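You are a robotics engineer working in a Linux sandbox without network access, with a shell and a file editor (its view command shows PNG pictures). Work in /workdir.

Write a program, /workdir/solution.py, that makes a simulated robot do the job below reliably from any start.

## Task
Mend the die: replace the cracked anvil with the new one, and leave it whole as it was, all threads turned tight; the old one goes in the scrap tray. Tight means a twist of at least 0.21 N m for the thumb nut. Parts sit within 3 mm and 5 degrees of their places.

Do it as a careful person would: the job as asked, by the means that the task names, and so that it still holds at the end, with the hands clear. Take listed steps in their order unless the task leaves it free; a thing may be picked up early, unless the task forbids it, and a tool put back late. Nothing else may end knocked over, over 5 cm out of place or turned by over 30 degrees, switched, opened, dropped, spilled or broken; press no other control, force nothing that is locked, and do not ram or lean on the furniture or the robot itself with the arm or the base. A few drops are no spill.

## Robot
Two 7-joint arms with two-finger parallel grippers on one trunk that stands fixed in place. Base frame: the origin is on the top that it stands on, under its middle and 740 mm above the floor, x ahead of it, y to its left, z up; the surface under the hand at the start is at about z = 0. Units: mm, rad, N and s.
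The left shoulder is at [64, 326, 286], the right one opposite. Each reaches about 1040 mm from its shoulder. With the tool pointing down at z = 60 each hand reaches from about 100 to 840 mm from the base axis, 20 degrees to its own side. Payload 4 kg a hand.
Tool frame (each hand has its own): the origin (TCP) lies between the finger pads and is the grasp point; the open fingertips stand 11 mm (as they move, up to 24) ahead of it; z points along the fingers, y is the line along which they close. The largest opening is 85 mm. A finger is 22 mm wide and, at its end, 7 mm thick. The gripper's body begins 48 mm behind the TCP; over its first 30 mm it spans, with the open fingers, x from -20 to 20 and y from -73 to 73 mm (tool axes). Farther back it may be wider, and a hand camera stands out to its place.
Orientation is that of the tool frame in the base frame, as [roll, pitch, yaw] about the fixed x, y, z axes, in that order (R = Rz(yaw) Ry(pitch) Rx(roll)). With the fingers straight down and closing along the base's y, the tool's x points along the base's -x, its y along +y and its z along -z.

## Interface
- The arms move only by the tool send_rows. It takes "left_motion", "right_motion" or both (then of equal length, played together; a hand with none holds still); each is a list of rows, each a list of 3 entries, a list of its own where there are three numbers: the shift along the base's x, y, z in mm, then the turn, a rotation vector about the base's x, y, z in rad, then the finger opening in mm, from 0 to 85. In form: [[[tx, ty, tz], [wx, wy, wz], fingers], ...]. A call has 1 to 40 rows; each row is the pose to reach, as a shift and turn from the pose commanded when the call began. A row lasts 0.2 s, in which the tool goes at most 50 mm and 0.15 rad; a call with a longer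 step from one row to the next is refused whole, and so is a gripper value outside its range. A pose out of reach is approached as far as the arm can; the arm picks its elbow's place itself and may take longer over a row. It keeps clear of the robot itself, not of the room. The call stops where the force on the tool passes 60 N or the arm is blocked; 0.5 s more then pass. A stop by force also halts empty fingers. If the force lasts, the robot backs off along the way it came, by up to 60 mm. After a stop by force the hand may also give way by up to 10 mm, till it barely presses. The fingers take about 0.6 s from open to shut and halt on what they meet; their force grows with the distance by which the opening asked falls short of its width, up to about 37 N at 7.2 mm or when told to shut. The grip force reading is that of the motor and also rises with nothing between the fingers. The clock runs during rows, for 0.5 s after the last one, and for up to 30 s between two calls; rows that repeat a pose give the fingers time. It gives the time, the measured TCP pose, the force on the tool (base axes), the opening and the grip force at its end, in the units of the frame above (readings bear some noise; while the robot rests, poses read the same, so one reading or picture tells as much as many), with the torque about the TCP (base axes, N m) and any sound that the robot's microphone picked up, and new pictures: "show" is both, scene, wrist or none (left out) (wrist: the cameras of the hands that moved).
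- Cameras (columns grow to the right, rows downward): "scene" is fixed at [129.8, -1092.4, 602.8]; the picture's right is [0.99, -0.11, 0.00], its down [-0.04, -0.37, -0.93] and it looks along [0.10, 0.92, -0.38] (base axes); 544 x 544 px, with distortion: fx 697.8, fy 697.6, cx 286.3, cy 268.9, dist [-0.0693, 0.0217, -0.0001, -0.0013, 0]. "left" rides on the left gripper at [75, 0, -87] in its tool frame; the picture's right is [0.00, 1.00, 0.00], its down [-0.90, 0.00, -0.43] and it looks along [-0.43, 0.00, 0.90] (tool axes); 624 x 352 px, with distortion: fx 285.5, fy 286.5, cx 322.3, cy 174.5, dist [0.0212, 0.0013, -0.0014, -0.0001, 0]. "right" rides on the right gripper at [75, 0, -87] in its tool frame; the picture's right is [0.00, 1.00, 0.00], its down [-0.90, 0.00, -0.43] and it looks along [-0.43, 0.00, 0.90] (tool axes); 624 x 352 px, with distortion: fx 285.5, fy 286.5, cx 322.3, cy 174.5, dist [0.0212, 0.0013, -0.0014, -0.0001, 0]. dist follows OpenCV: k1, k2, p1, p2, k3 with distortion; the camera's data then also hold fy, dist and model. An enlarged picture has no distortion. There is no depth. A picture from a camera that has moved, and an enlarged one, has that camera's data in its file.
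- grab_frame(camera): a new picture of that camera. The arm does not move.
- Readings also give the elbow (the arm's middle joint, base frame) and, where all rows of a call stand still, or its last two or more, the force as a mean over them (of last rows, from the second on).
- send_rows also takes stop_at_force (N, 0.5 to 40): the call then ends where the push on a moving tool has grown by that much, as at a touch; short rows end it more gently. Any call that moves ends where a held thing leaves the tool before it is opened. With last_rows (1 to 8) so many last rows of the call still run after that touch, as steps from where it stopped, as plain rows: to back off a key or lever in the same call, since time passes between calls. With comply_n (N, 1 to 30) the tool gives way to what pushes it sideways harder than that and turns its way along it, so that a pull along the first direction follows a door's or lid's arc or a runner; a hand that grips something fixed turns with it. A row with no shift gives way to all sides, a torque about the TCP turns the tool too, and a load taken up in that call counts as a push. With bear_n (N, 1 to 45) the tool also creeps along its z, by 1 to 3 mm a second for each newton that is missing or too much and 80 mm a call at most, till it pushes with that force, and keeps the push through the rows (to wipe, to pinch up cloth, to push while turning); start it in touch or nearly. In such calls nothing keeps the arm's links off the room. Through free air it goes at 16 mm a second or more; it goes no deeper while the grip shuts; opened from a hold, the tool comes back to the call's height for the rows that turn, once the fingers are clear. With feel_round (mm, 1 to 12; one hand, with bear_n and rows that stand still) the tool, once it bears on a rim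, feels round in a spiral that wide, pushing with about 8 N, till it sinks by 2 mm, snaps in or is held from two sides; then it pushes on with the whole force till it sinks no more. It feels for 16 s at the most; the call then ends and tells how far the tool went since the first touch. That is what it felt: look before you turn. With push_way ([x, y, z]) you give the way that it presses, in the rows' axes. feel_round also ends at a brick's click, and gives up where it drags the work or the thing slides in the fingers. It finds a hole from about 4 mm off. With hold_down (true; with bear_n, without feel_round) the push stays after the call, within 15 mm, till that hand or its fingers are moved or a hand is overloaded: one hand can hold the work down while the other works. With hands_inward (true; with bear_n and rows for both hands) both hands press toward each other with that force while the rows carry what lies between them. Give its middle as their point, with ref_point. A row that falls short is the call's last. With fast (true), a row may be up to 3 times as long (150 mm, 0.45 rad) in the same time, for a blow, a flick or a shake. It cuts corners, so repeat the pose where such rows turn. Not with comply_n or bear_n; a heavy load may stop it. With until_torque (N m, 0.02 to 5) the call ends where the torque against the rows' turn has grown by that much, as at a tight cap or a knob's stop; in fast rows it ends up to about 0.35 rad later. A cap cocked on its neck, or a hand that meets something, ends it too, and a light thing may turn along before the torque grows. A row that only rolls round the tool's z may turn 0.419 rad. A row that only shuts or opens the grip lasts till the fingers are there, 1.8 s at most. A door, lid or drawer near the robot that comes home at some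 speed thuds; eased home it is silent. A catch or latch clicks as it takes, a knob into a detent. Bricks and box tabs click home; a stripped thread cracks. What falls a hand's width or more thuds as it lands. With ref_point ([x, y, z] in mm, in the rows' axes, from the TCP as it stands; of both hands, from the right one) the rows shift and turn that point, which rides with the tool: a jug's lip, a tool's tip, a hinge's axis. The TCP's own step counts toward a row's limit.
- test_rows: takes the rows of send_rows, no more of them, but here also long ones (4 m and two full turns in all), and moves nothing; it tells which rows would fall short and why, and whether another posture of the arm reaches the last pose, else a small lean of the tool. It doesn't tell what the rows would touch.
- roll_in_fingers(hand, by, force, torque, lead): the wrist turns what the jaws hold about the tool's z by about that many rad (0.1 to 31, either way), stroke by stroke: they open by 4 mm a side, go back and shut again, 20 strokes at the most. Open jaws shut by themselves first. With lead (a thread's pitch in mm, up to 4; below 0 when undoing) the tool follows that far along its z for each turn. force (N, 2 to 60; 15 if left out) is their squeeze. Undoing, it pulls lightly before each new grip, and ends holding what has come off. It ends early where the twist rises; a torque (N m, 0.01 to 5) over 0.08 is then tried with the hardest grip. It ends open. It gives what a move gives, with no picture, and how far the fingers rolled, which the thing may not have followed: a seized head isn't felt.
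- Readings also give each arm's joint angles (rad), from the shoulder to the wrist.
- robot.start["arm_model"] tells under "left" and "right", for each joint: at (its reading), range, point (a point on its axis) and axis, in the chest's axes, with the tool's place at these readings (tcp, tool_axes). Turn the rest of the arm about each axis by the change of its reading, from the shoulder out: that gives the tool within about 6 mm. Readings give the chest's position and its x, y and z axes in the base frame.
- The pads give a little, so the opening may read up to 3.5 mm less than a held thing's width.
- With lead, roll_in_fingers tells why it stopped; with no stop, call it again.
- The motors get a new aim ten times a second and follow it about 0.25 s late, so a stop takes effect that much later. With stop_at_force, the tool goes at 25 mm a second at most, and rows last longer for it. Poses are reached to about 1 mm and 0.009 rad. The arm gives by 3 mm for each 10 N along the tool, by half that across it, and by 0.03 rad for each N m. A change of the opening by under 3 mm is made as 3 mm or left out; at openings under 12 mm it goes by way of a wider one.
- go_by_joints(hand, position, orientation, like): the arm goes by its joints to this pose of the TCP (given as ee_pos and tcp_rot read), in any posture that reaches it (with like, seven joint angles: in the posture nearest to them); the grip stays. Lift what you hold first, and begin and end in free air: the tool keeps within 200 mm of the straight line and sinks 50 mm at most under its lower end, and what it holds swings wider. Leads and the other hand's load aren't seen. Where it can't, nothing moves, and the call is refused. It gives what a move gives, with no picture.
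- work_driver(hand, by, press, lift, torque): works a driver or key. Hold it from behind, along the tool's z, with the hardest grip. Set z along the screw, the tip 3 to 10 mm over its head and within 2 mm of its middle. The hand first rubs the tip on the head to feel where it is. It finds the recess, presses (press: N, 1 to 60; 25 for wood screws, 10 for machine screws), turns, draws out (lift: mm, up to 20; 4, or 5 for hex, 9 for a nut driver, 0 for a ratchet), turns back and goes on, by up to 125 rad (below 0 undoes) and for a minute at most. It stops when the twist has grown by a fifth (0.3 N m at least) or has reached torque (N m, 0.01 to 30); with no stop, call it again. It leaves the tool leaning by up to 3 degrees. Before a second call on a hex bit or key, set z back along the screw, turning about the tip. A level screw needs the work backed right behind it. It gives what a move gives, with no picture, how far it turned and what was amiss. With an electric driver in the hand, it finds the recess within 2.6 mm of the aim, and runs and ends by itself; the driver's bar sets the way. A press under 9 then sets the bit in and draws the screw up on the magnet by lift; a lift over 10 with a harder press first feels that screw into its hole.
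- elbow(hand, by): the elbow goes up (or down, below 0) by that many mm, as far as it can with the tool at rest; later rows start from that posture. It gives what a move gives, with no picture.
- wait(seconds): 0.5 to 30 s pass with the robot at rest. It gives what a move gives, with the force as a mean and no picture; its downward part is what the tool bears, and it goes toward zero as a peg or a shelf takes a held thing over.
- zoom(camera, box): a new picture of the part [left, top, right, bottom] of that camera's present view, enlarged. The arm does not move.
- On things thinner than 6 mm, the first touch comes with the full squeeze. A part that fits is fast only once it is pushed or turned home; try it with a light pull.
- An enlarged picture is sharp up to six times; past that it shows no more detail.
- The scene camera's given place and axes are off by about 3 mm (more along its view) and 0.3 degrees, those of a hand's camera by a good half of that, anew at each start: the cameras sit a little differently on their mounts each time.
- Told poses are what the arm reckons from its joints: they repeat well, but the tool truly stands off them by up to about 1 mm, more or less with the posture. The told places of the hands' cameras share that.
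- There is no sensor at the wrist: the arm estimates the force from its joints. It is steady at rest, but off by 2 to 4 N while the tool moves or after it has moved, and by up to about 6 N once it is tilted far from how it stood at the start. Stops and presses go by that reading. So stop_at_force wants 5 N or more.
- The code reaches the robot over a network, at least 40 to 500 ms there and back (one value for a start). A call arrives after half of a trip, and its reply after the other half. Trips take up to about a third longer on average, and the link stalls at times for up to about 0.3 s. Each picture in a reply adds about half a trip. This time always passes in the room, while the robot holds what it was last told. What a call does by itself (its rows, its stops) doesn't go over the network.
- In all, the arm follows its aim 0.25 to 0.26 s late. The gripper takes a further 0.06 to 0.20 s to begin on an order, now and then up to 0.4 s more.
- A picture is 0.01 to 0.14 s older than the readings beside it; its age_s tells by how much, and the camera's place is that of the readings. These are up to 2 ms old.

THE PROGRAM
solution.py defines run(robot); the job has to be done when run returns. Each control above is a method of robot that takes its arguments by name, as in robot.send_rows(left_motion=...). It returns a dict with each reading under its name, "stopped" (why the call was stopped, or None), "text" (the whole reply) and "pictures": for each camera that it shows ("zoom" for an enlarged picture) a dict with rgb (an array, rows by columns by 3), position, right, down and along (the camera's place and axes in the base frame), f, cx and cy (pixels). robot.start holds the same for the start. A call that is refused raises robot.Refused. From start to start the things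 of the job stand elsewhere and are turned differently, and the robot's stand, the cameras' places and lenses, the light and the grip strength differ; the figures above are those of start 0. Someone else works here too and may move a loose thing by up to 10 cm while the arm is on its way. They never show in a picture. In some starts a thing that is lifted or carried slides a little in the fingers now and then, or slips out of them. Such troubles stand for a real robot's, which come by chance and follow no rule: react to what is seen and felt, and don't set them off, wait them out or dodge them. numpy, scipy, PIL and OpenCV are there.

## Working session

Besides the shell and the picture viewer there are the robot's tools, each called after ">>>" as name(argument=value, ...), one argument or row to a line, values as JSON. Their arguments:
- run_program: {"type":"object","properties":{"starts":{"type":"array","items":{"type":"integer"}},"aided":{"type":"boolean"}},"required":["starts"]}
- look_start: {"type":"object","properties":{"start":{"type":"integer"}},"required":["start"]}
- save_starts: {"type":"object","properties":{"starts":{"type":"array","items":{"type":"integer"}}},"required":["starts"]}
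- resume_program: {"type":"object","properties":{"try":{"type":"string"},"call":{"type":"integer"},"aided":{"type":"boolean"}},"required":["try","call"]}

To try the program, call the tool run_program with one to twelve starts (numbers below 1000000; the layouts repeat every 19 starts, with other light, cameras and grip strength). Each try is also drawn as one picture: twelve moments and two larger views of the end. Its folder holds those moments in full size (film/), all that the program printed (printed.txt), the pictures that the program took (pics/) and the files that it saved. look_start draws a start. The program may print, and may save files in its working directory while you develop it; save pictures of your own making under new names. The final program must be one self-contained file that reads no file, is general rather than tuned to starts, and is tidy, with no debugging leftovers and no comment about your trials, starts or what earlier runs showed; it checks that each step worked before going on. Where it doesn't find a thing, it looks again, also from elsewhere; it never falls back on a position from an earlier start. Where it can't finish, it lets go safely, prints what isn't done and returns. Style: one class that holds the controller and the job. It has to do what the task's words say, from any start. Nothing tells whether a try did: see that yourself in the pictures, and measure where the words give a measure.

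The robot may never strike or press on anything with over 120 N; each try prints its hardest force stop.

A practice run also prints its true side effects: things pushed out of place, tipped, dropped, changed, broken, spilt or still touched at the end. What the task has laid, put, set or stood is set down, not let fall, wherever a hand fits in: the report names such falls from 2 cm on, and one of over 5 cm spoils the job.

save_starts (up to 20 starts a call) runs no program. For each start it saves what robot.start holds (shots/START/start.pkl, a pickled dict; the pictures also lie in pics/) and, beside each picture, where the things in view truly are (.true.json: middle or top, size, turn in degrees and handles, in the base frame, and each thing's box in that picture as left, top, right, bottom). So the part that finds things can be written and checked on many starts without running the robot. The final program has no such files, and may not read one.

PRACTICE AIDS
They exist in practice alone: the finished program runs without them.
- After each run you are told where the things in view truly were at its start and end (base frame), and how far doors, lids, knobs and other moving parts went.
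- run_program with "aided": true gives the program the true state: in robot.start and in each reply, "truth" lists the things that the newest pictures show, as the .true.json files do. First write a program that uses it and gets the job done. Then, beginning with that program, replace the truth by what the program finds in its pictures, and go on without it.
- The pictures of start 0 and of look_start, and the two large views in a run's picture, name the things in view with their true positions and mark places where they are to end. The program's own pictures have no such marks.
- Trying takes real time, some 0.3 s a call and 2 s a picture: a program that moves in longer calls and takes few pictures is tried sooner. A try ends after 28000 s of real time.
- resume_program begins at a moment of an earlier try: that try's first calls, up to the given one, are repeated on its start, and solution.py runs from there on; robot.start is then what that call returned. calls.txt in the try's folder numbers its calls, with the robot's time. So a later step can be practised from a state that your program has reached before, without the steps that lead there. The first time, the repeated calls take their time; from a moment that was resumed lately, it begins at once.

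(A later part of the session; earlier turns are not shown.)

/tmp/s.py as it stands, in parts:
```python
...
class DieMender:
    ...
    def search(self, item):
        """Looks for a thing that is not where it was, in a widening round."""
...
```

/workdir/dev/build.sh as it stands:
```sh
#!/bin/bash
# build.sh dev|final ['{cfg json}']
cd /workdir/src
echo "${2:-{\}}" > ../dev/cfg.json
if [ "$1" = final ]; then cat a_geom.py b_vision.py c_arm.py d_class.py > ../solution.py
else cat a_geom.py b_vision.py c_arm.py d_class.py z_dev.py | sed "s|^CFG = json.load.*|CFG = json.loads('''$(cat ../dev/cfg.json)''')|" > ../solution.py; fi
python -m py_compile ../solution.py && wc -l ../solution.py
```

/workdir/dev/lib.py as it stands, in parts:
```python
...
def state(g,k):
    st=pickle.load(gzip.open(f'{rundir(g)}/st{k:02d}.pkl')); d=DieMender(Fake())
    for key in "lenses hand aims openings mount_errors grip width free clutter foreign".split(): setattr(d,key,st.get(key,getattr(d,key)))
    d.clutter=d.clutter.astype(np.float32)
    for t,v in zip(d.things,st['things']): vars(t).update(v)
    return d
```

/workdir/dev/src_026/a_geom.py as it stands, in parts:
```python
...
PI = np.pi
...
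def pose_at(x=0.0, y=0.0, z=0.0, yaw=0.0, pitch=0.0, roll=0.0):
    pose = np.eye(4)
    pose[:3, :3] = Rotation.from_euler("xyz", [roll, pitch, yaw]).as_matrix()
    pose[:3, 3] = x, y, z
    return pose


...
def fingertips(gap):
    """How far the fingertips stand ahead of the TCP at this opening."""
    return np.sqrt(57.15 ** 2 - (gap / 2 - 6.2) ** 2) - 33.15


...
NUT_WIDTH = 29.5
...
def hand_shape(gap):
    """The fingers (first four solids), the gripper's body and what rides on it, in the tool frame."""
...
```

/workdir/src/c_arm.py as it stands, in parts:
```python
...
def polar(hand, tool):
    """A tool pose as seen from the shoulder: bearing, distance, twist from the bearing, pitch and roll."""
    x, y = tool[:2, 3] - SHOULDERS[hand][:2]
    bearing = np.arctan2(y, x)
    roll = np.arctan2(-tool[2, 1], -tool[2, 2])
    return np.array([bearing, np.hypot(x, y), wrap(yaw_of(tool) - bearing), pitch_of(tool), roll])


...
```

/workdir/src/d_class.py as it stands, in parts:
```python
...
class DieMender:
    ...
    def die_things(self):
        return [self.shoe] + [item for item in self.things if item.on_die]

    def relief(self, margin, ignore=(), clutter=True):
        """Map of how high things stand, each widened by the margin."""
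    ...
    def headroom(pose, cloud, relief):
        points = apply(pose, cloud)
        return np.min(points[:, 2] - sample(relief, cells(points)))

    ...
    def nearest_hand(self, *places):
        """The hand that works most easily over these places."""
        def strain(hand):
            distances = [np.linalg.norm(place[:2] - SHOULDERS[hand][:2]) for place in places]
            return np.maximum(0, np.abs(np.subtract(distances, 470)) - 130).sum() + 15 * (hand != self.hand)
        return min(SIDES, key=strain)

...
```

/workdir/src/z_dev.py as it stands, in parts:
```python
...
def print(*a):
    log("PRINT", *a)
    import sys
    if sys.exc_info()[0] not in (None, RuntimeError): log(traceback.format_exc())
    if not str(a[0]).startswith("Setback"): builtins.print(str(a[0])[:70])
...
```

View /workdir/runs/029_start100/film.png

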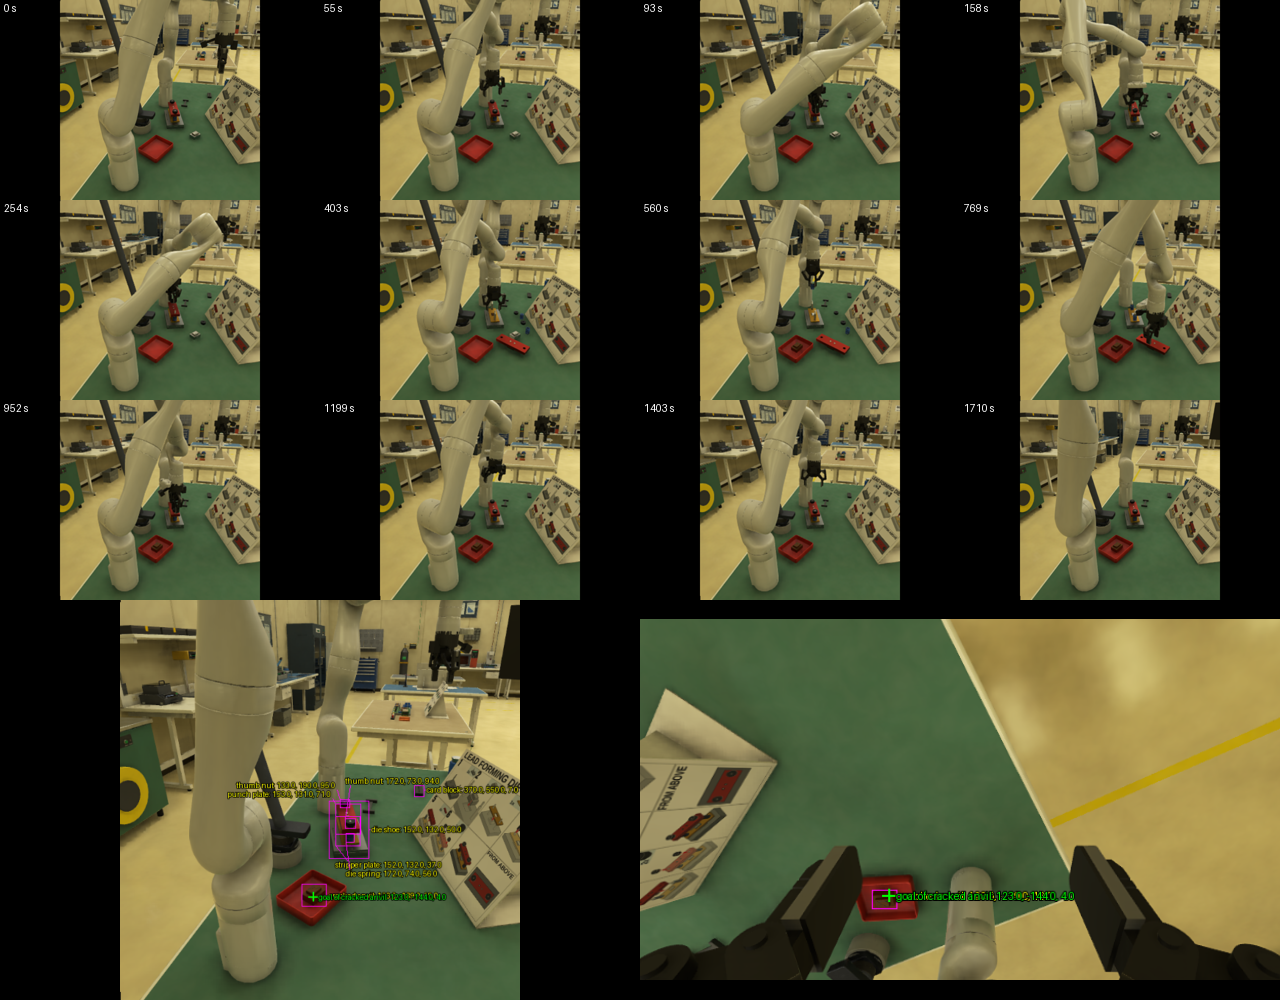

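```bash
cd /workdir && dev/build.sh dev '{}'
```

```text
1967 ../solution.py
```

>>> run_program(
  starts=[100,108],
  aided=true,
)

```text
start 100: the program ran to its end; ended at 1648 s after 831 calls; force stops 0; side effects: none; picture: runs/030_start100/film.png
truly, at the start (base frame, mm): die shoe middle [152.0, 132.0, 50.0], turned -72.0 degrees; anvil middle [293.0, -3.0, 14.0], turned -131.0 degrees; stripper plate middle [152.0, 132.0, 37.0], turned -72.0 degrees; die spring middle [172.0, 73.0, 56.0], turned -72.0 degrees; punch plate middle [152.0, 132.0, 71.0], turned -72.0 degrees; thumb nut middle [132.0, 190.0, 94.0], turned -72.0 degrees; thumb nut middle [172.0, 73.0, 94.0], turned -72.0 degrees; scrap tray inside top [123.0, -144.0, 4.0], turned -115.0 degrees; die leaflet middle [502.0, 76.0, 133.0], turned -70.0 degrees; card block middle [370.0, 550.0, 7.0], turned -178.0 degrees; stripper rest middle [195.0, 370.0, 6.0], turned -90.0 degrees
truly, at the end (base frame, mm): die shoe middle [152.0, 131.0, 50.0], turned -72.0 degrees; anvil middle [152.0, 132.0, 30.0], turned -72.0 degrees; stripper plate middle [153.0, 132.0, 37.0], turned -72.0 degrees; die spring middle [133.0, 190.0, 56.0], turned -46.0 degrees; die spring middle [172.0, 73.0, 56.0], turned -47.0 degrees; punch plate middle [153.0, 132.0, 71.0], turned -72.0 degrees; thumb nut middle [133.0, 190.0, 95.0], turned -57.0 degrees; thumb nut middle [172.0, 73.0, 94.0], turned 14.0 degrees; cracked anvil middle [125.0, -141.0, 18.0], turned -114.0 degrees; scrap tray inside top [123.0, -144.0, 4.0], turned -115.0 degrees; card block middle [370.0, 550.0, 7.0], turned -178.0 degrees
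Not done: tighten the thumb nut 1, tighten the thumb nut 2, check the

start 108: the program ran to its end; ended at 1158 s after 578 calls; force stops 0; side effects: none; picture: runs/030_start108/film.png
truly, at the start (base frame, mm): die shoe middle [608.0, -235.0, 50.0], turned 76.0 degrees; anvil middle [789.0, -113.0, 14.0], turned 178.0 degrees; stripper plate middle [608.0, -235.0, 37.0], turned 76.0 degrees; die spring middle [593.0, -295.0, 56.0], turned 76.0 degrees; die spring middle [623.0, -174.0, 56.0], turned 76.0 degrees; punch plate middle [608.0, -235.0, 71.0], turned 76.0 degrees; thumb nut middle [593.0, -295.0, 94.0], turned 76.0 degrees; thumb nut middle [623.0, -174.0, 94.0], turned 76.0 degrees; cracked anvil middle [608.0, -235.0, 29.0], turned 76.0 degrees; scrap tray inside top [946.0, -59.0, 4.0], turned 34.0 degrees; die leaflet middle [650.0, 235.0, 133.0], turned -11.0 degrees; stripper rest middle [430.0, -105.0, 6.0], turned 0.0 degrees; card block middle [250.0, 70.0, 7.0], turned -88.0 degrees
truly, at the end (base frame, mm): die shoe middle [608.0, -234.0, 50.0], turned 76.0 degrees; anvil middle [608.0, -234.0, 29.0], turned -104.0 degrees; stripper plate middle [608.0, -234.0, 37.0], turned 76.0 degrees; die spring middle [593.0, -295.0, 56.0], turned 78.0 degrees; die spring middle [623.0, -174.0, 56.0], turned 36.0 degrees; punch plate middle [607.0, -235.0, 71.0], turned 76.0 degrees; thumb nut middle [593.0, -295.0, 94.0], turned -77.0 degrees; thumb nut middle [623.0, -174.0, 94.0], turned 134.0 degrees; cracked anvil middle [953.0, -58.0, 18.0], turned 12.0 degrees; scrap tray inside top [946.0, -59.0, 4.0], turned 34.0 degrees
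The die is mended.
```

```bash
cd /workdir && dev/sm.sh 030; n=$(grep -n "STEP.*tighten" runs/030_start100/log.txt | head -1 | cut -d: -f1); sed -n "$n,$((n+75))p" runs/030_start100/log.txt | cut -c1-260
```

```text
== start100 END 1647.40 831 cpu 226 |13: <is not where it was> (0@15)|19: <fingers did not close on> .. <no hand can get at> .. <fingers did not close on> .. <no hand can get at> .. Not done: tighten the thumb nut 1,
== start108 END 1157.60 578 cpu 57 |14: slip (90@15)|21: The die is mended.
STEP 18 tighten thumb nut 2 # 498 t950
# 500 t957 r  28  [172.1,77.9,182.1,91.8,0] F [0.3,0,-0.7] g 84.60 sag4 q [0.4,-0.2,1,0.5] T -0.03
MEAS [88] die 1.00 [152.5,131.5,50.3,-71.5,0] true[152,131,50,-72,0]
# 503 t960 r  4  [172.8,72.2,142.9,91.7,0.1] F [-1.5,0.4,0.3] g 39.40 sag5 q [0.4,-0.3,0.9,0.6] T 0.18
# 504 t962 r  6 10 [172.4,72.9,112.6,91.7,0.1] F [-1.5,-0.7,0] g 39.40 sag5 q [0.4,-0.3,0.8,0.6] T 0.03
# 505 t994 r roll 0  [171.9,72.6,112.2,40.2,0] F [-1.4,-0.7,-0.3] g 44.90 sag4 q [0.4,-0.3,0.8,-0.3] T 0.29 fingers rolled: 4.171 strokes: 4 stopped: it turns too hard, or the strokes slip, at about 0.38 N m
# 506 t995 r  1  [171.9,72.6,112.3,40.3,0] F [-1.5,-0.5,-0.2] g 29.60 sag4 q [0.4,-0.3,0.8,-0.3] T 0.30
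# 507 t996 r  20  [171.9,72.6,112.3,38.6,0.1] F [-1.7,-0.4,-0.3] g 29.60 sag4 q [0.4,-0.3,0.8,-0.4] T 0.36 stopped in row 3 (right hand): the torque grew by the amount asked; the commanded pose is now the measured one
# 508 t998 r  1  [171.9,72.6,112.3,38.6,0.1] F [-1.8,-0.5,-0.3] g 39.80 sag4 q [0.4,-0.3,0.8,-0.4] T 0.31
# 509 t1000 r  7 20 [172.1,72.5,142.3,38.6,0] F [-1.3,-0.1,-0.6] g 39.80 sag4 q [0.4,-0.2,0.9,-0.4] T -0.09
STEP 19 tighten thumb nut 1 # 509 t1000
# 511 t1003 r  8  [133.8,195.1,182.4,76.1,0.1] F [0.7,-1.2,0.1] g 84.60 sag2 q [0.2,-0.1,1.1,0] T 0.22
MEAS [89] die 1.00 [152.7,131.6,50.2,-71.5,0] true[152,131,50,-72,0]
# 514 t1005 r  6  [132.9,190.4,215.2,99.1,0.1] F [-0.4,-1.4,-0.1] g 40.20 sag-0 q [0.1,-0.1,1.2,0.4] T -0.08
# 515 t1007 r  15 10 [132.9,190.4,207,99.1,0.1] F [1.1,-0.9,1.2] g 40.20 sag0 q [0.1,-0.1,1.2,0.4] T 0.31
# 516 t1008 r  6 10 [132.9,190.5,207.4,99.1,0.1] F [1,-0.7,1] g 40.20 sag0 q [0.1,-0.1,1.2,0.4] T 0.32
# 517 t1010 r roll 0  [132.9,190.4,207.3,99.1,0.1] F [1.1,-0.9,1.2] g 0.00 sag0 q [0.1,-0.1,1.2,0.4] T 0.32 fingers rolled: 0.0 strokes: 0 stopped: the jaws are shut, and hold nothing
# 518 t1011 r  1  [132.9,190.5,207.3,99.1,0.1] F [1.1,-0.8,1.2] g 0.00 sag0 q [0.1,-0.1,1.2,0.4] T 0.32
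PRINT Setback: the fingers did not close on the thumb nut 1.
# 519 t1013 r  6 20 [132.6,190,237,99.1,0.1] F [-1.8,-1,0.1] g 0.00 sag0 q [0.1,-0.1,1.3,0.3] T -0.02
# 521 t1019 r  21  [74.1,151.1,220.2,-146,0.3] F [0.4,-1,0.5] g 85.00 sag7 q [-0.4,0.2,1.2,2] T 0.16
# 524 t1022 r  8  [61.5,191,219.3,179.5,0.2] F [0.5,-0.7,1.4] g 85.00 sag3 q [-0.2,0.1,1.2,1.5] T 0.05
# 527 t1028 r  25  [190.1,232.6,219.4,36.1,0.1] F [-1,-1,-1.2] g 85.00 sag5 q [0.4,-0.2,1.3,-0.6] T 0.03
# 530 t1032 r  16  [178.9,136.2,219.8,-49.6,0.2] F [0.3,-0.9,0.1] g 85.00 sag18 q [0.8,-0.4,1.2,-1.8] T 0.04
CAND [90, 91, 92, 93] thumb nut 1 0.75 [134.9,190.5,98,-152.7,103.9] ['0.74/83', '0.74/39', '0.74/83', '0.74/100'] true[133,190,95,-57,0] 13s
# 533 t1048 r  4  [155.9,128,180.9,-46.6,0.1] F [0.3,-1,-0.2] g 85.00 sag19 q [0.7,-0.4,1.1,-1.8] T 0.28
MEAS [94] die 1.00 [152.9,131.3,50.2,-71.5,0] true[152,131,50,-72,0]
# 536 t1055 r  26  [128.5,182.4,153.3,99.8,0.3] F [-1.1,-1.7,-0.4] g 85.00 sag-0 q [0.1,0,1,0.3] T 0.26
MEAS [95] die 1.00 [152.7,131.6,50.3,-71.5,0] true[152,131,50,-72,0]
# 539 t1057 r  3  [143.1,192.2,156.6,98.4,0.2] F [-1.1,0,-1] g 39.80 sag0 q [0.1,0,1.1,0.3] T 0.22
# 540 t1059 r  7 10 [142.2,192.6,126.3,98.4,0.1] F [-0.3,-0.4,1] g 39.80 sag-0 q [0,0,1,0.3] T 0.09
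# 541 t1062 r roll 0  [142.2,192.7,126.6,98.4,0.2] F [-0.1,-0.3,1.1] g 0.00 sag0 q [0.1,0,1,0.3] T 0.09 fingers rolled: 0.0 strokes: 0 stopped: the jaws are shut, and hold nothing
# 542 t1063 r  1  [142.2,192.7,126.6,98.4,0.2] F [-0.3,-0.3,0.9] g 0.00 sag0 q [0.1,0,1,0.3] T 0.08
PRINT Setback: the fingers did not close on the thumb nut 1.
# 543 t1065 r  6 20 [141.9,192.5,157,98.4,0.2] F [-0.5,-0.3,-1.9] g 0.00 sag0 q [0,0,1.1,0.3] T 0.09
# 544 test_rows: right hand would fall short: row 2, 3, 4, 5, 6, 7 (row 2: the arm would meet the other arm; short by 14.0 mm and 0.279 rad; another posture of the arm reaches t
# 546 t1071 r  21  [82.5,154.5,220.2,-147.4,0.1] F [-1.3,-2.2,-1.1] g 85.00 sag10 q [-0.5,0.3,1.2,2] T 0.31
# 549 t1075 r  16  [134.4,204,230.5,126.5,14.4] F [-0.1,-2,-0.3] g 85.00 sag1 q [-0.2,-0.1,1,0.9] T 0.26
# 552 t1080 r  17  [200.1,233.8,219.4,35.2,0.2] F [0.4,-2,0.6] g 85.00 sag4 q [0.3,-0.2,1.3,-0.6] T 0.13
# 555 t1084 r  16  [187.1,136.9,220.3,-50.7,0.1] F [-0.2,0.2,0] g 85.00 sag14 q [0.7,-0.4,1.2,-1.9] T 0.14
CAND [96, 97, 98, 99] thumb nut 1 0.78 [131.6,190.4,97.7,-38.8,101] ['0.75/96', '0.75/86', '0.74/140', '0.73/90'] true[133,190,95,-57,0] 10s
# 558 t1098 r  4  [155.8,128.2,181.2,-47,0.1] F [-1,-0.1,-0.1] g 85.00 sag13 q [0.6,-0.4,1.1,-1.8] T 0.21
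MEAS [100] die 1.00 [152.7,131.2,50.2,-71.6,0] true[152,131,50,-72,0]
# 561 t1104 r  26  [138.1,192.1,175.3,98.5,0.1] F [0.5,0.1,-0.3] g 85.00 sag-0 q [0,0,1.1,0.3] T 0.28
MEAS [101] die 1.00 [152.6,131.6,50.3,-71.5,0] true[152,131,50,-72,0]
# 563 test_rows: right hand would fall short: row 1 (row 1: the arm would meet the other arm; short by 89.0 mm and 0.017 rad; another posture of the arm reaches the last pose)
PRINT Setback: no hand can get at the thumb nut 1.
# 564 t1106 r  1  [138.1,192.1,175.6,98.4,0.2] F [0.4,0.1,-0.3] g 85.00 sag0 q [0,0,1.1,0.3] T 0.27
# 565 t1108 r  7 20 [138.6,192.1,206.2,98.4,0.2] F [-0.7,-2,-1.5] g 85.00 sag0 q [0,0,1.2,0.3] T -0.07
# 566 test_rows: right hand would fall short: row 1, 2, 3, 4, 5, 6, 7 (row 1: the arm would meet the other arm; short by 2.0 mm and 0.052 rad; another posture of the arm reaches
# 568 t1113 r  21  [78.6,153.3,219.2,-146.8,0.2] F [1,-2.3,0] g 85.00 sag10 q [-0.5,0.3,1.2,2] T 0.20
# 571 t1118 r  16  [130.4,203.9,230.9,127.5,14.4] F [0.1,-0.7,0.6] g 85.00 sag2 q [-0.2,-0.1,1,0.9] T 0.02
# 574 t1123 r  17  [196,234.3,220.3,35.5,0.2] F [-0.3,-0.6,0.5] g 85.00 sag3 q [0.3,-0.2,1.3,-0.6] T 0.16
# 577 t1127 r  16  [183.4,137,220.1,-50.2,0.3] F [-0.2,-0.1,-0.3] g 85.00 sag13 q [0.7,-0.3,1.2,-1.9] T 0.15
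CAND [102, 103, 104, 105] thumb nut 1 0.78 [131.6,190.5,97.4,-44.1,98.4] ['0.75/97', '0.75/85', '0.75/139', '0.74/90'] true[133,190,95,-57,0] 11s
# 580 t1141 r  4  [156.4,127.9,180.7,-47,0.2] F [-0.5,-1.3,0.8] g 85.00 sag13 q [0.7,-0.4,1.1,-1.8] T 0.17
MEAS [106] die 1.00 [152.8,131.3,50.2,-71.6,0] true[152,131,50,-72,0]
# 583 t1147 r  26  [138.6,193.2,176.1,98.5,0.1] F [0.5,-2.5,0.3] g 85.00 sag1 q [0,0,1.1,0.3] T 0.06
MEAS [107] die 1.00 [152.6,131.8,50.3,-71.5,0] true[152,131,50,-72,0]
# 585 test_rows: right hand would fall short: row 1 (row 1: the arm would meet the other arm; short by 89.0 mm and 0.017 rad; another posture of the arm reaches the last pose)
PRINT Setback: no hand can get at the thumb nut 1.
# 586 t1149 r  1  [138.7,193.1,176.3,98.4,0.1] F [0.3,-2.4,-0.1] g 85.00 sag-0 q [0,0,1.1,0.3] T 0.05
# 587 t1151 r  7 20 [138.8,193.7,206.3,98.4,0.1] F [0.4,-1.6,-0.3] g 85.00 sag-0 q [0,0,1.2,0.3] T -0.09
# 589 t1156 r  21  [79.4,155,219.3,-147,0.1] F [0.7,-3.3,0.7] g 85.00 sag10 q [-0.5,0.3,1.2,2] T 0.00
# 592 t1160 r  16  [130.2,205.3,231.3,127.1,14.4] F [-1.5,-1.3,-1.1] g 85.00 sag2 q [-0.2,-0.1,1,0.9] T 0.12
# 595 t1165 r  17  [197.3,234.7,219.4,35.5,0.1] F [-0.8,-0.1,0.6] g 85.00 sag2 q [0.3,-0.2,1.3,-0.6] T 0.11
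# 598 t1170 r  16  [184.6,138.1,220.2,-50.3,0.1] F [1.8,-1.3,-1.9] g 85.00 sag12 q [0.7,-0.3,1.2,-1.9] T 0.17
CAND [108, 109, 110, 111] thumb nut 1 0.78 [131.4,190.3,97.5,-58.8,98.7] ['0.76/96', '0.75/85', '0.75/140', '0.74/90'] true[133,190,95,-57,0] 12s
# 601 t1185 r  4  [155.4,128.2,181.3,-46.9,0] F [1.1,-0.6,0.1] g 85.00 sag12 q [0.6,-0.3,1.1,-1.9] T 0.14
MEAS [112] die 1.00 [152.6,131.2,50.1,-71.5,0] true[152,131,50,-72,0]
# 604 t1192 r  26  [138.4,193.2,176.1,98.4,0.2] F [-0.3,-2.2,-0.1] g 85.00 sag0 q [0,0,1.1,0.3] T 0.07
MEAS [113] die 1.00 [152.9,131.7,50.2,-71.5,0] true[152,131,50,-72,0]
# 606 test_rows: right hand would fall short: row 1 (row 1: the arm would meet the other arm; short by 91.0 mm and 0.017 rad; another posture of the arm reaches the last pose)
PRINT Setback: no hand can get at the thumb nut 1.
# 607 t1193 r  1  [138.4,193.3,176.2,98.4,0.2] F [-0.3,-2.2,0] g 85.00 sag0 q [0,0,1.1,0.3] T 0.07
# 608 t1195 r  6 20 [138.4,193.5,206.4,98.4,0.2] F [-0.1,-1.6,-0.8] g 85.00 sag1 q [0,0,1.2,0.3] T 0.30
```

```bash
cd /workdir && L=runs/030_start100/log.txt; n=$(grep -n "STEP 3 " $L | cut -d: -f1); sed -n "$n,$((n+24))p" $L | cut -c1-200; n=$(grep -n "STEP 15 " $L | cut -d: -f1); sed -n "$n,$((n+24))p" $L | cut -c1-200; grep -h "out of reach\|would meet\|as far as" runs/0[2-3]*/log.txt | sed 's/.*\(g [0-9.]*\|test_rows:\)//' | sed 's/sag.*q \[[^]]*\]//; s/[0-9.]\+/N/g' | cut -c1-120 | sort | uniq -c | sort -rn | head
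```

```text
STEP 3 take_off thumb nut 1 # 77 t182
GRASP thumb nut 1 33 right 0.11 29.50  lean 0 swing 0 0s
# 79 t188 r  22  [134.7,194.6,181.6,55.5,0.1] F [-0.1,-1.5,-0.6] g 84.60 sag7 q [0.4,-0.3,1.2,-0.2]
MEAS [13] die 0.91 [152.8,131.5,50.4,-71.4,0] true[152,132,50,-72,0]
# 82 t194 r  22  [133.4,190.4,142.4,-66.9,0.1] F [0.2,0.7,1.1] g 39.80 sag41 q [0.9,-0.6,1.2,-2.1]
# 83 t196 r  6 10 [132.8,190.2,111.6,-66.8,0.1] F [-1.4,-2.3,1] g 39.80 sag35 q [0.8,-0.6,1.1,-2.1]
# 84 t198 r  1  [132.6,190.4,112.2,-66.8,0.1] F [-1.5,-2,1.5] g 29.20 sag35 q [0.8,-0.6,1.1,-2.1]
# 85 t203 r  13  [132.3,190.5,113.4,-128.6,0.4] F [-4.4,-2.3,-0.4] g 28.90 sag120 q [-1.3,1,1.3,1.9]
# 86 t204 r  1  [133.6,191,113.4,-129.1,0.3] F [0.8,-1.2,-0.5] g 40.20 sag119 q [-1.3,1,1.3,1.8]
# 87 t209 r  14  [133.1,190.5,113.1,-67,0.3] F [-0.1,-1.7,-0.2] g 40.20 sag37 q [0.8,-0.7,1.1,-2.1]
# 88 t210 r  1  [132.5,190.5,113.2,-66.8,0.3] F [-0.5,-2,-0.1] g 29.60 sag37 q [0.8,-0.7,1.1,-2.1]
# 89 t215 r  14  [132.3,190.7,114.4,-128.5,0.3] F [-5.6,1.1,-1.1] g 28.90 sag127 q [-1.3,1.1,1.4,1.8]
# 90 t217 r  1  [132.5,190.7,114.4,-128.2,0.3] F [-0.5,0.1,0.1] g 40.20 sag127 q [-1.3,1.1,1.4,1.9]
# 91 t222 r  14  [132.8,190.8,114.1,-67,0.1] F [-0.4,-1.9,1.4] g 40.20 sag38 q [0.8,-0.7,1.1,-2.1]
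# 92 t223 r  1  [132.6,190.6,114,-66.8,0.1] F [-1.5,-1.8,1.2] g 29.60 sag38 q [0.8,-0.7,1.1,-2.1]
# 93 t228 r  14  [132.4,190.8,115,-128.6,0.3] F [-1.4,0.5,0.5] g 29.60 sag72 q [-1,0.8,1.2,2]
# 94 t230 r  1  [133.4,190.7,115.2,-129.1,0.3] F [0.6,-0.8,0.6] g 39.80 sag71 q [-1,0.8,1.2,2]
# 95 t235 r  14  [133.1,189.7,115.1,-67.4,0] F [0.2,-1.7,1.5] g 39.80 sag38 q [0.8,-0.6,1.1,-2.1]
# 96 t236 r  1  [132.8,189.9,115.1,-66.7,0.1] F [-0.1,-1.5,1.8] g 30.00 sag37 q [0.8,-0.6,1.1,-2.1]
# 97 t241 r  14  [132,190.1,116.2,-128.5,0.3] F [-3.9,-1.3,0.3] g 29.60 sag72 q [-1,0.8,1.2,2]
# 98 t242 r  1  [133,190.4,116.2,-129.1,0.3] F [-1.4,-0.8,-0.2] g 39.80 sag72 q [-1,0.8,1.2,2]
# 99 t247 r  14  [132.3,190.5,116.5,-67.3,0.1] F [0.6,-0.8,-0.5] g 39.80 sag37 q [0.8,-0.6,1.1,-2.1]
# 100 t249 r  1  [132.6,190.4,116.2,-66.7,0] F [0.3,-1.6,-0.5] g 28.90 sag37 q [0.8,-0.6,1.1,-2.1]
# 101 t254 r  14  [132.3,190.5,117.3,-128.6,0.4] F [-3.9,-3,0.2] g 28.90 sag72 q [-1,0.8,1.2,2]
# 102 t255 r  1  [133.2,190.9,117.3,-129,0.4] F [-0.6,-1.7,0.1] g 40.20 sag72 q [-1,0.8,1.2,2]
STEP 15 run_down thumb nut 1 # 408 t734
# 410 t742 r  28  [129.6,187.5,189.3,-136,0.2] F [1.8,-1.3,0] g 85.00 sag31 q [-0.8,0.5,1.2,2.1]
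MEAS [81] die 1.00 [152.4,131.9,50.4,-71.5,0] true[152,132,50,-72,0]
# 413 t744 r  4  [132.9,191.2,150.1,-136,0.1] F [-0.8,-1.2,0.3] g 39.80 sag33 q [-0.7,0.6,1.1,2.1]
# 414 t746 r  7 10 [132.7,190.4,119.2,-136,0.1] F [1.9,-1.6,-0.5] g 39.80 sag34 q [-0.7,0.6,1.1,2]
# 415 t748 r  1  [132.4,190.6,120.3,-136,0.1] F [0.9,0.8,-1.7] g 29.60 sag33 q [-0.7,0.6,1.1,2]
# 416 t752 r  13  [132.8,190.5,119.3,-59.9,0.2] F [0.5,-0.3,2.1] g 29.60 sag37 q [0.8,-0.6,1.1,-2]
# 417 t754 r  1  [132.8,190.6,119.4,-59.9,0.2] F [0.2,-0.1,2] g 39.80 sag37 q [0.8,-0.6,1.1,-2]
# 418 t758 r  13  [133,190.3,119.2,-135.6,0.2] F [-0.4,-0.4,-1] g 39.80 sag82 q [-1.1,0.9,1.2,1.8]
# 419 t760 r  1  [132.7,190.9,119.2,-136.3,0.3] F [0,0.3,0] g 29.60 sag82 q [-1.1,0.9,1.2,1.8]
# 420 t764 r  13  [132.6,190.5,118,-59.8,0.1] F [-0.5,-0.4,0.9] g 29.60 sag36 q [0.8,-0.6,1.1,-2]
# 421 t766 r  1  [132.6,190.6,118.1,-59.8,0.1] F [-0.6,-0.4,1] g 39.80 sag36 q [0.8,-0.6,1.1,-2]
# 422 t770 r  13  [132.8,190.6,118.3,-136.2,0.2] F [0.1,-0.4,0.7] g 39.80 sag88 q [-1.1,0.9,1.2,1.8]
# 423 t772 r  1  [132.8,190.9,117.6,-136,0.3] F [-0.8,-0.3,1.2] g 30.00 sag88 q [-1.1,0.9,1.2,1.8]
# 424 t777 r  13  [132.6,190.7,116.3,-59.8,0.2] F [-0.5,-1.1,0.6] g 30.00 sag35 q [0.8,-0.6,1.1,-2]
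# 425 t779 r  1  [132.8,190.2,116.4,-59.8,0.2] F [-0.9,-2.2,1.1] g 39.80 sag36 q [0.8,-0.6,1.1,-2]
# 426 t784 r  13  [132.5,190.6,116.5,-136,0.4] F [0.9,-0.9,-0.8] g 39.80 sag90 q [-1.1,0.9,1.2,1.8]
# 427 t785 r  1  [132.4,190.6,117.4,-136.1,0.4] F [0.2,0.9,-0.8] g 30.00 sag89 q [-1.1,0.9,1.2,1.8]
# 428 t790 r  13  [133,190.4,115.9,-60.1,0.2] F [-0.3,-0.8,-0.8] g 30.00 sag35 q [0.8,-0.6,1.1,-2]
# 429 t791 r  1  [133,190.4,115.9,-60.1,0.2] F [-0.3,-0.4,-0.9] g 40.20 sag35 q [0.8,-0.6,1.1,-2]
# 430 t796 r  13  [133.5,190.2,115.5,-136.1,0.3] F [1.1,-1.4,0.8] g 40.20 sag95 q [-1.1,0.9,1.3,1.8]
# 431 t797 r  1  [132.5,190.5,116.6,-136.1,0.3] F [-0.5,0.3,0.3] g 29.60 sag95 q [-1.1,0.9,1.3,1.8]
# 432 t802 r  13  [132.5,190.6,115.4,-60.2,0.1] F [0.8,-1,0.4] g 29.60 sag30 q [0.8,-0.6,1.1,-2]
# 433 t803 r  1  [132.5,190.6,115.4,-60.1,0.2] F [0.6,-0.5,0.2] g 39.80 sag30 q [0.8,-0.6,1.1,-2]
# 434 t808 r  13  [133,190.7,115.2,-135.7,0.4] F [-0.2,-1.6,0.1] g 39.80 sag90 q [-1.1,0.9,1.2,1.8]
    346  right hand would fall short: row N (row N: the arm would meet the other arm; short by N mm and N rad; another posture o
    194  right hand would fall short: row N, N (row N: the arm would meet the other arm; short by N mm and N rad; another postur
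     89  right hand would fall short: row N, N, N, N (row N: the arm would meet the other arm; short by N mm and N rad; another 
     60  right hand would fall short: row N, N, N, N, N, N, N, N, N, N, N (row N: the arm would meet the other arm; short by N m
     37  right hand would fall short: row N, N, N, N, N, N, N, N, N, N, N, N, N (row N: the arm would meet the other arm; short 
     37  right hand would fall short: row N, N, N (row N: the arm would meet the other arm; short by N mm and N rad; another pos
     14  right hand would fall short: row N, N, N, N, N (row N: the arm would meet the other arm; short by N mm and N rad; anoth
     13  right hand would fall short: row N, N, N, N, N, N, N, N (row N: the arm would meet the other arm; short by N mm and N r
     12  right hand would fall short: row N, N, N, N, N, N, N, N, N, N, N, N, N, N (row N: the arm would meet the other arm; sho
      8  right hand would fall short: row N, N, N, N, N, N, N (row N: the arm would meet the other arm; short by N mm and N rad;
```

```bash
cd /workdir && cat > dev/arcs.py <<'E'
exec(open('/workdir/dev/lib.py').read())
import os,collections
out=collections.defaultdict(set)
for r in sorted(glob.glob('/workdir/runs/0[123][0-9]_start*')):
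    b=os.path.basename(r); k=int(r.split('start')[-1])%19
    if int(b[:3])<18: continue
    for st in (2,3,15,17,19):
        if not os.path.exists(f'{r}/st{st:02d}.pkl'): continue
        try: d=state(b,st)
        except Exception as e: continue
        if d.shoe.pose is None: continue
        rel=np.maximum(d.relief(12,d.die_things())+10,38); cloud=hand_shape(40).cloud
        for i,nut in enumerate(d.nuts):
            p=d.shoe.pose@nut.seat; hand=d.nearest_hand(p[:3,3]); s=''
            for t in np.linspace(-2.6,2.6,27):
                tool=pose_at(*p[:3,3],polar(hand,p)[0]+t,roll=PI)@pose_at(z=-3.2-fingertips(NUT_WIDTH))
                s+='.' if d.headroom(tool,cloud,rel)>0 else 'X'
            out[k].add(f'{i}{hand[0]}:{s if "X" in s else "ok"}')
for k in sorted(out): print(k,*sorted(out[k]))
E
OMP_NUM_THREADS=1 python dev/arcs.py; python - <<'E'
import glob,re,numpy as np
o=[]
for f in glob.glob('/workdir/runs/0[23]*/log.txt'):
    L=[l for l in open(f) if l.startswith('# ') and ' t' in l and 'test_rows' not in l]
    for a,b in zip(L,L[1:]):
        if ' roll ' in b:
            y=[eval(re.search(r'\[[^]]*\]',x)[0])[3] for x in (a,b)]; m=re.search(r'rolled: ([\d.]+) strokes: (\d+)',b)
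            if m: o.append((round(np.radians((y[1]-y[0]+180)%360-180),2),float(m[1]),int(m[2])))
print(sorted(o)[:12],sorted(o)[-12:],len(o))
E
```

```text
0 0r:ok 1r:ok
1 0r:ok 1r:ok
2 0l:ok 1l:ok 1r:ok
3 0r:ok 1r:ok
4 0r:XXXX..XXXXXXXXXXXXXXXXXXXXX 0r:ok 1r:ok
5 0r:...................X....... 0r:.............X............. 0r:.............X.....X....... 0r:.............X....XX....... 0r:.............XX..X.X....... 0r:.............XX..XXX....... 0r:ok 1r:ok
6 0l:ok 1l:ok
7 0r:ok 1r:ok
8 0l:ok 1l:ok
9 0r:ok 1r:ok
10 0r:ok 1r:ok
11 0l:ok 1l:ok
12 0r:ok 1r:ok
13 0r:XXXXXXXX................... 0r:XXXXXXXXXX................. 0r:ok 1r:ok
14 0l:ok 1l:ok
15 0r:ok 1r:ok
16 0r:ok 1r:ok
17 0r:ok 1l:ok
18 0r:ok 1r:ok
[(np.float64(-3.14), 0.017, 2), (np.float64(-3.04), 6.004, 6), (np.float64(-2.9), 6.004, 5), (np.float64(-2.73), 3.456, 3), (np.float64(-2.64), 3.386, 3), (np.float64(-2.45), 3.142, 3), (np.float64(-2.42), 5.358, 8), (np.float64(-2.33), 3.089, 3), (np.float64(-2.3), 3.072, 3), (np.float64(-2.27), 3.194, 3), (np.float64(-2.16), 2.932, 3), (np.float64(-2.15), 2.985, 3)] [(np.float64(0.0), 0.0, 0), (np.float64(0.0), 0.0, 2), (np.float64(0.0), 0.0, 2), (np.float64(-0.0), 0.0, 2), (np.float64(-0.0), 0.017, 2), (np.float64(-0.0), 0.017, 2), (np.float64(0.0), 0.96, 2), (np.float64(0.04), 0.908, 2), (np.float64(0.09), 2.967, 4), (np.float64(0.6), 2.496, 5), (np.float64(3.11), 0.017, 2), (np.float64(3.13), 6.004, 6)] 211
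```

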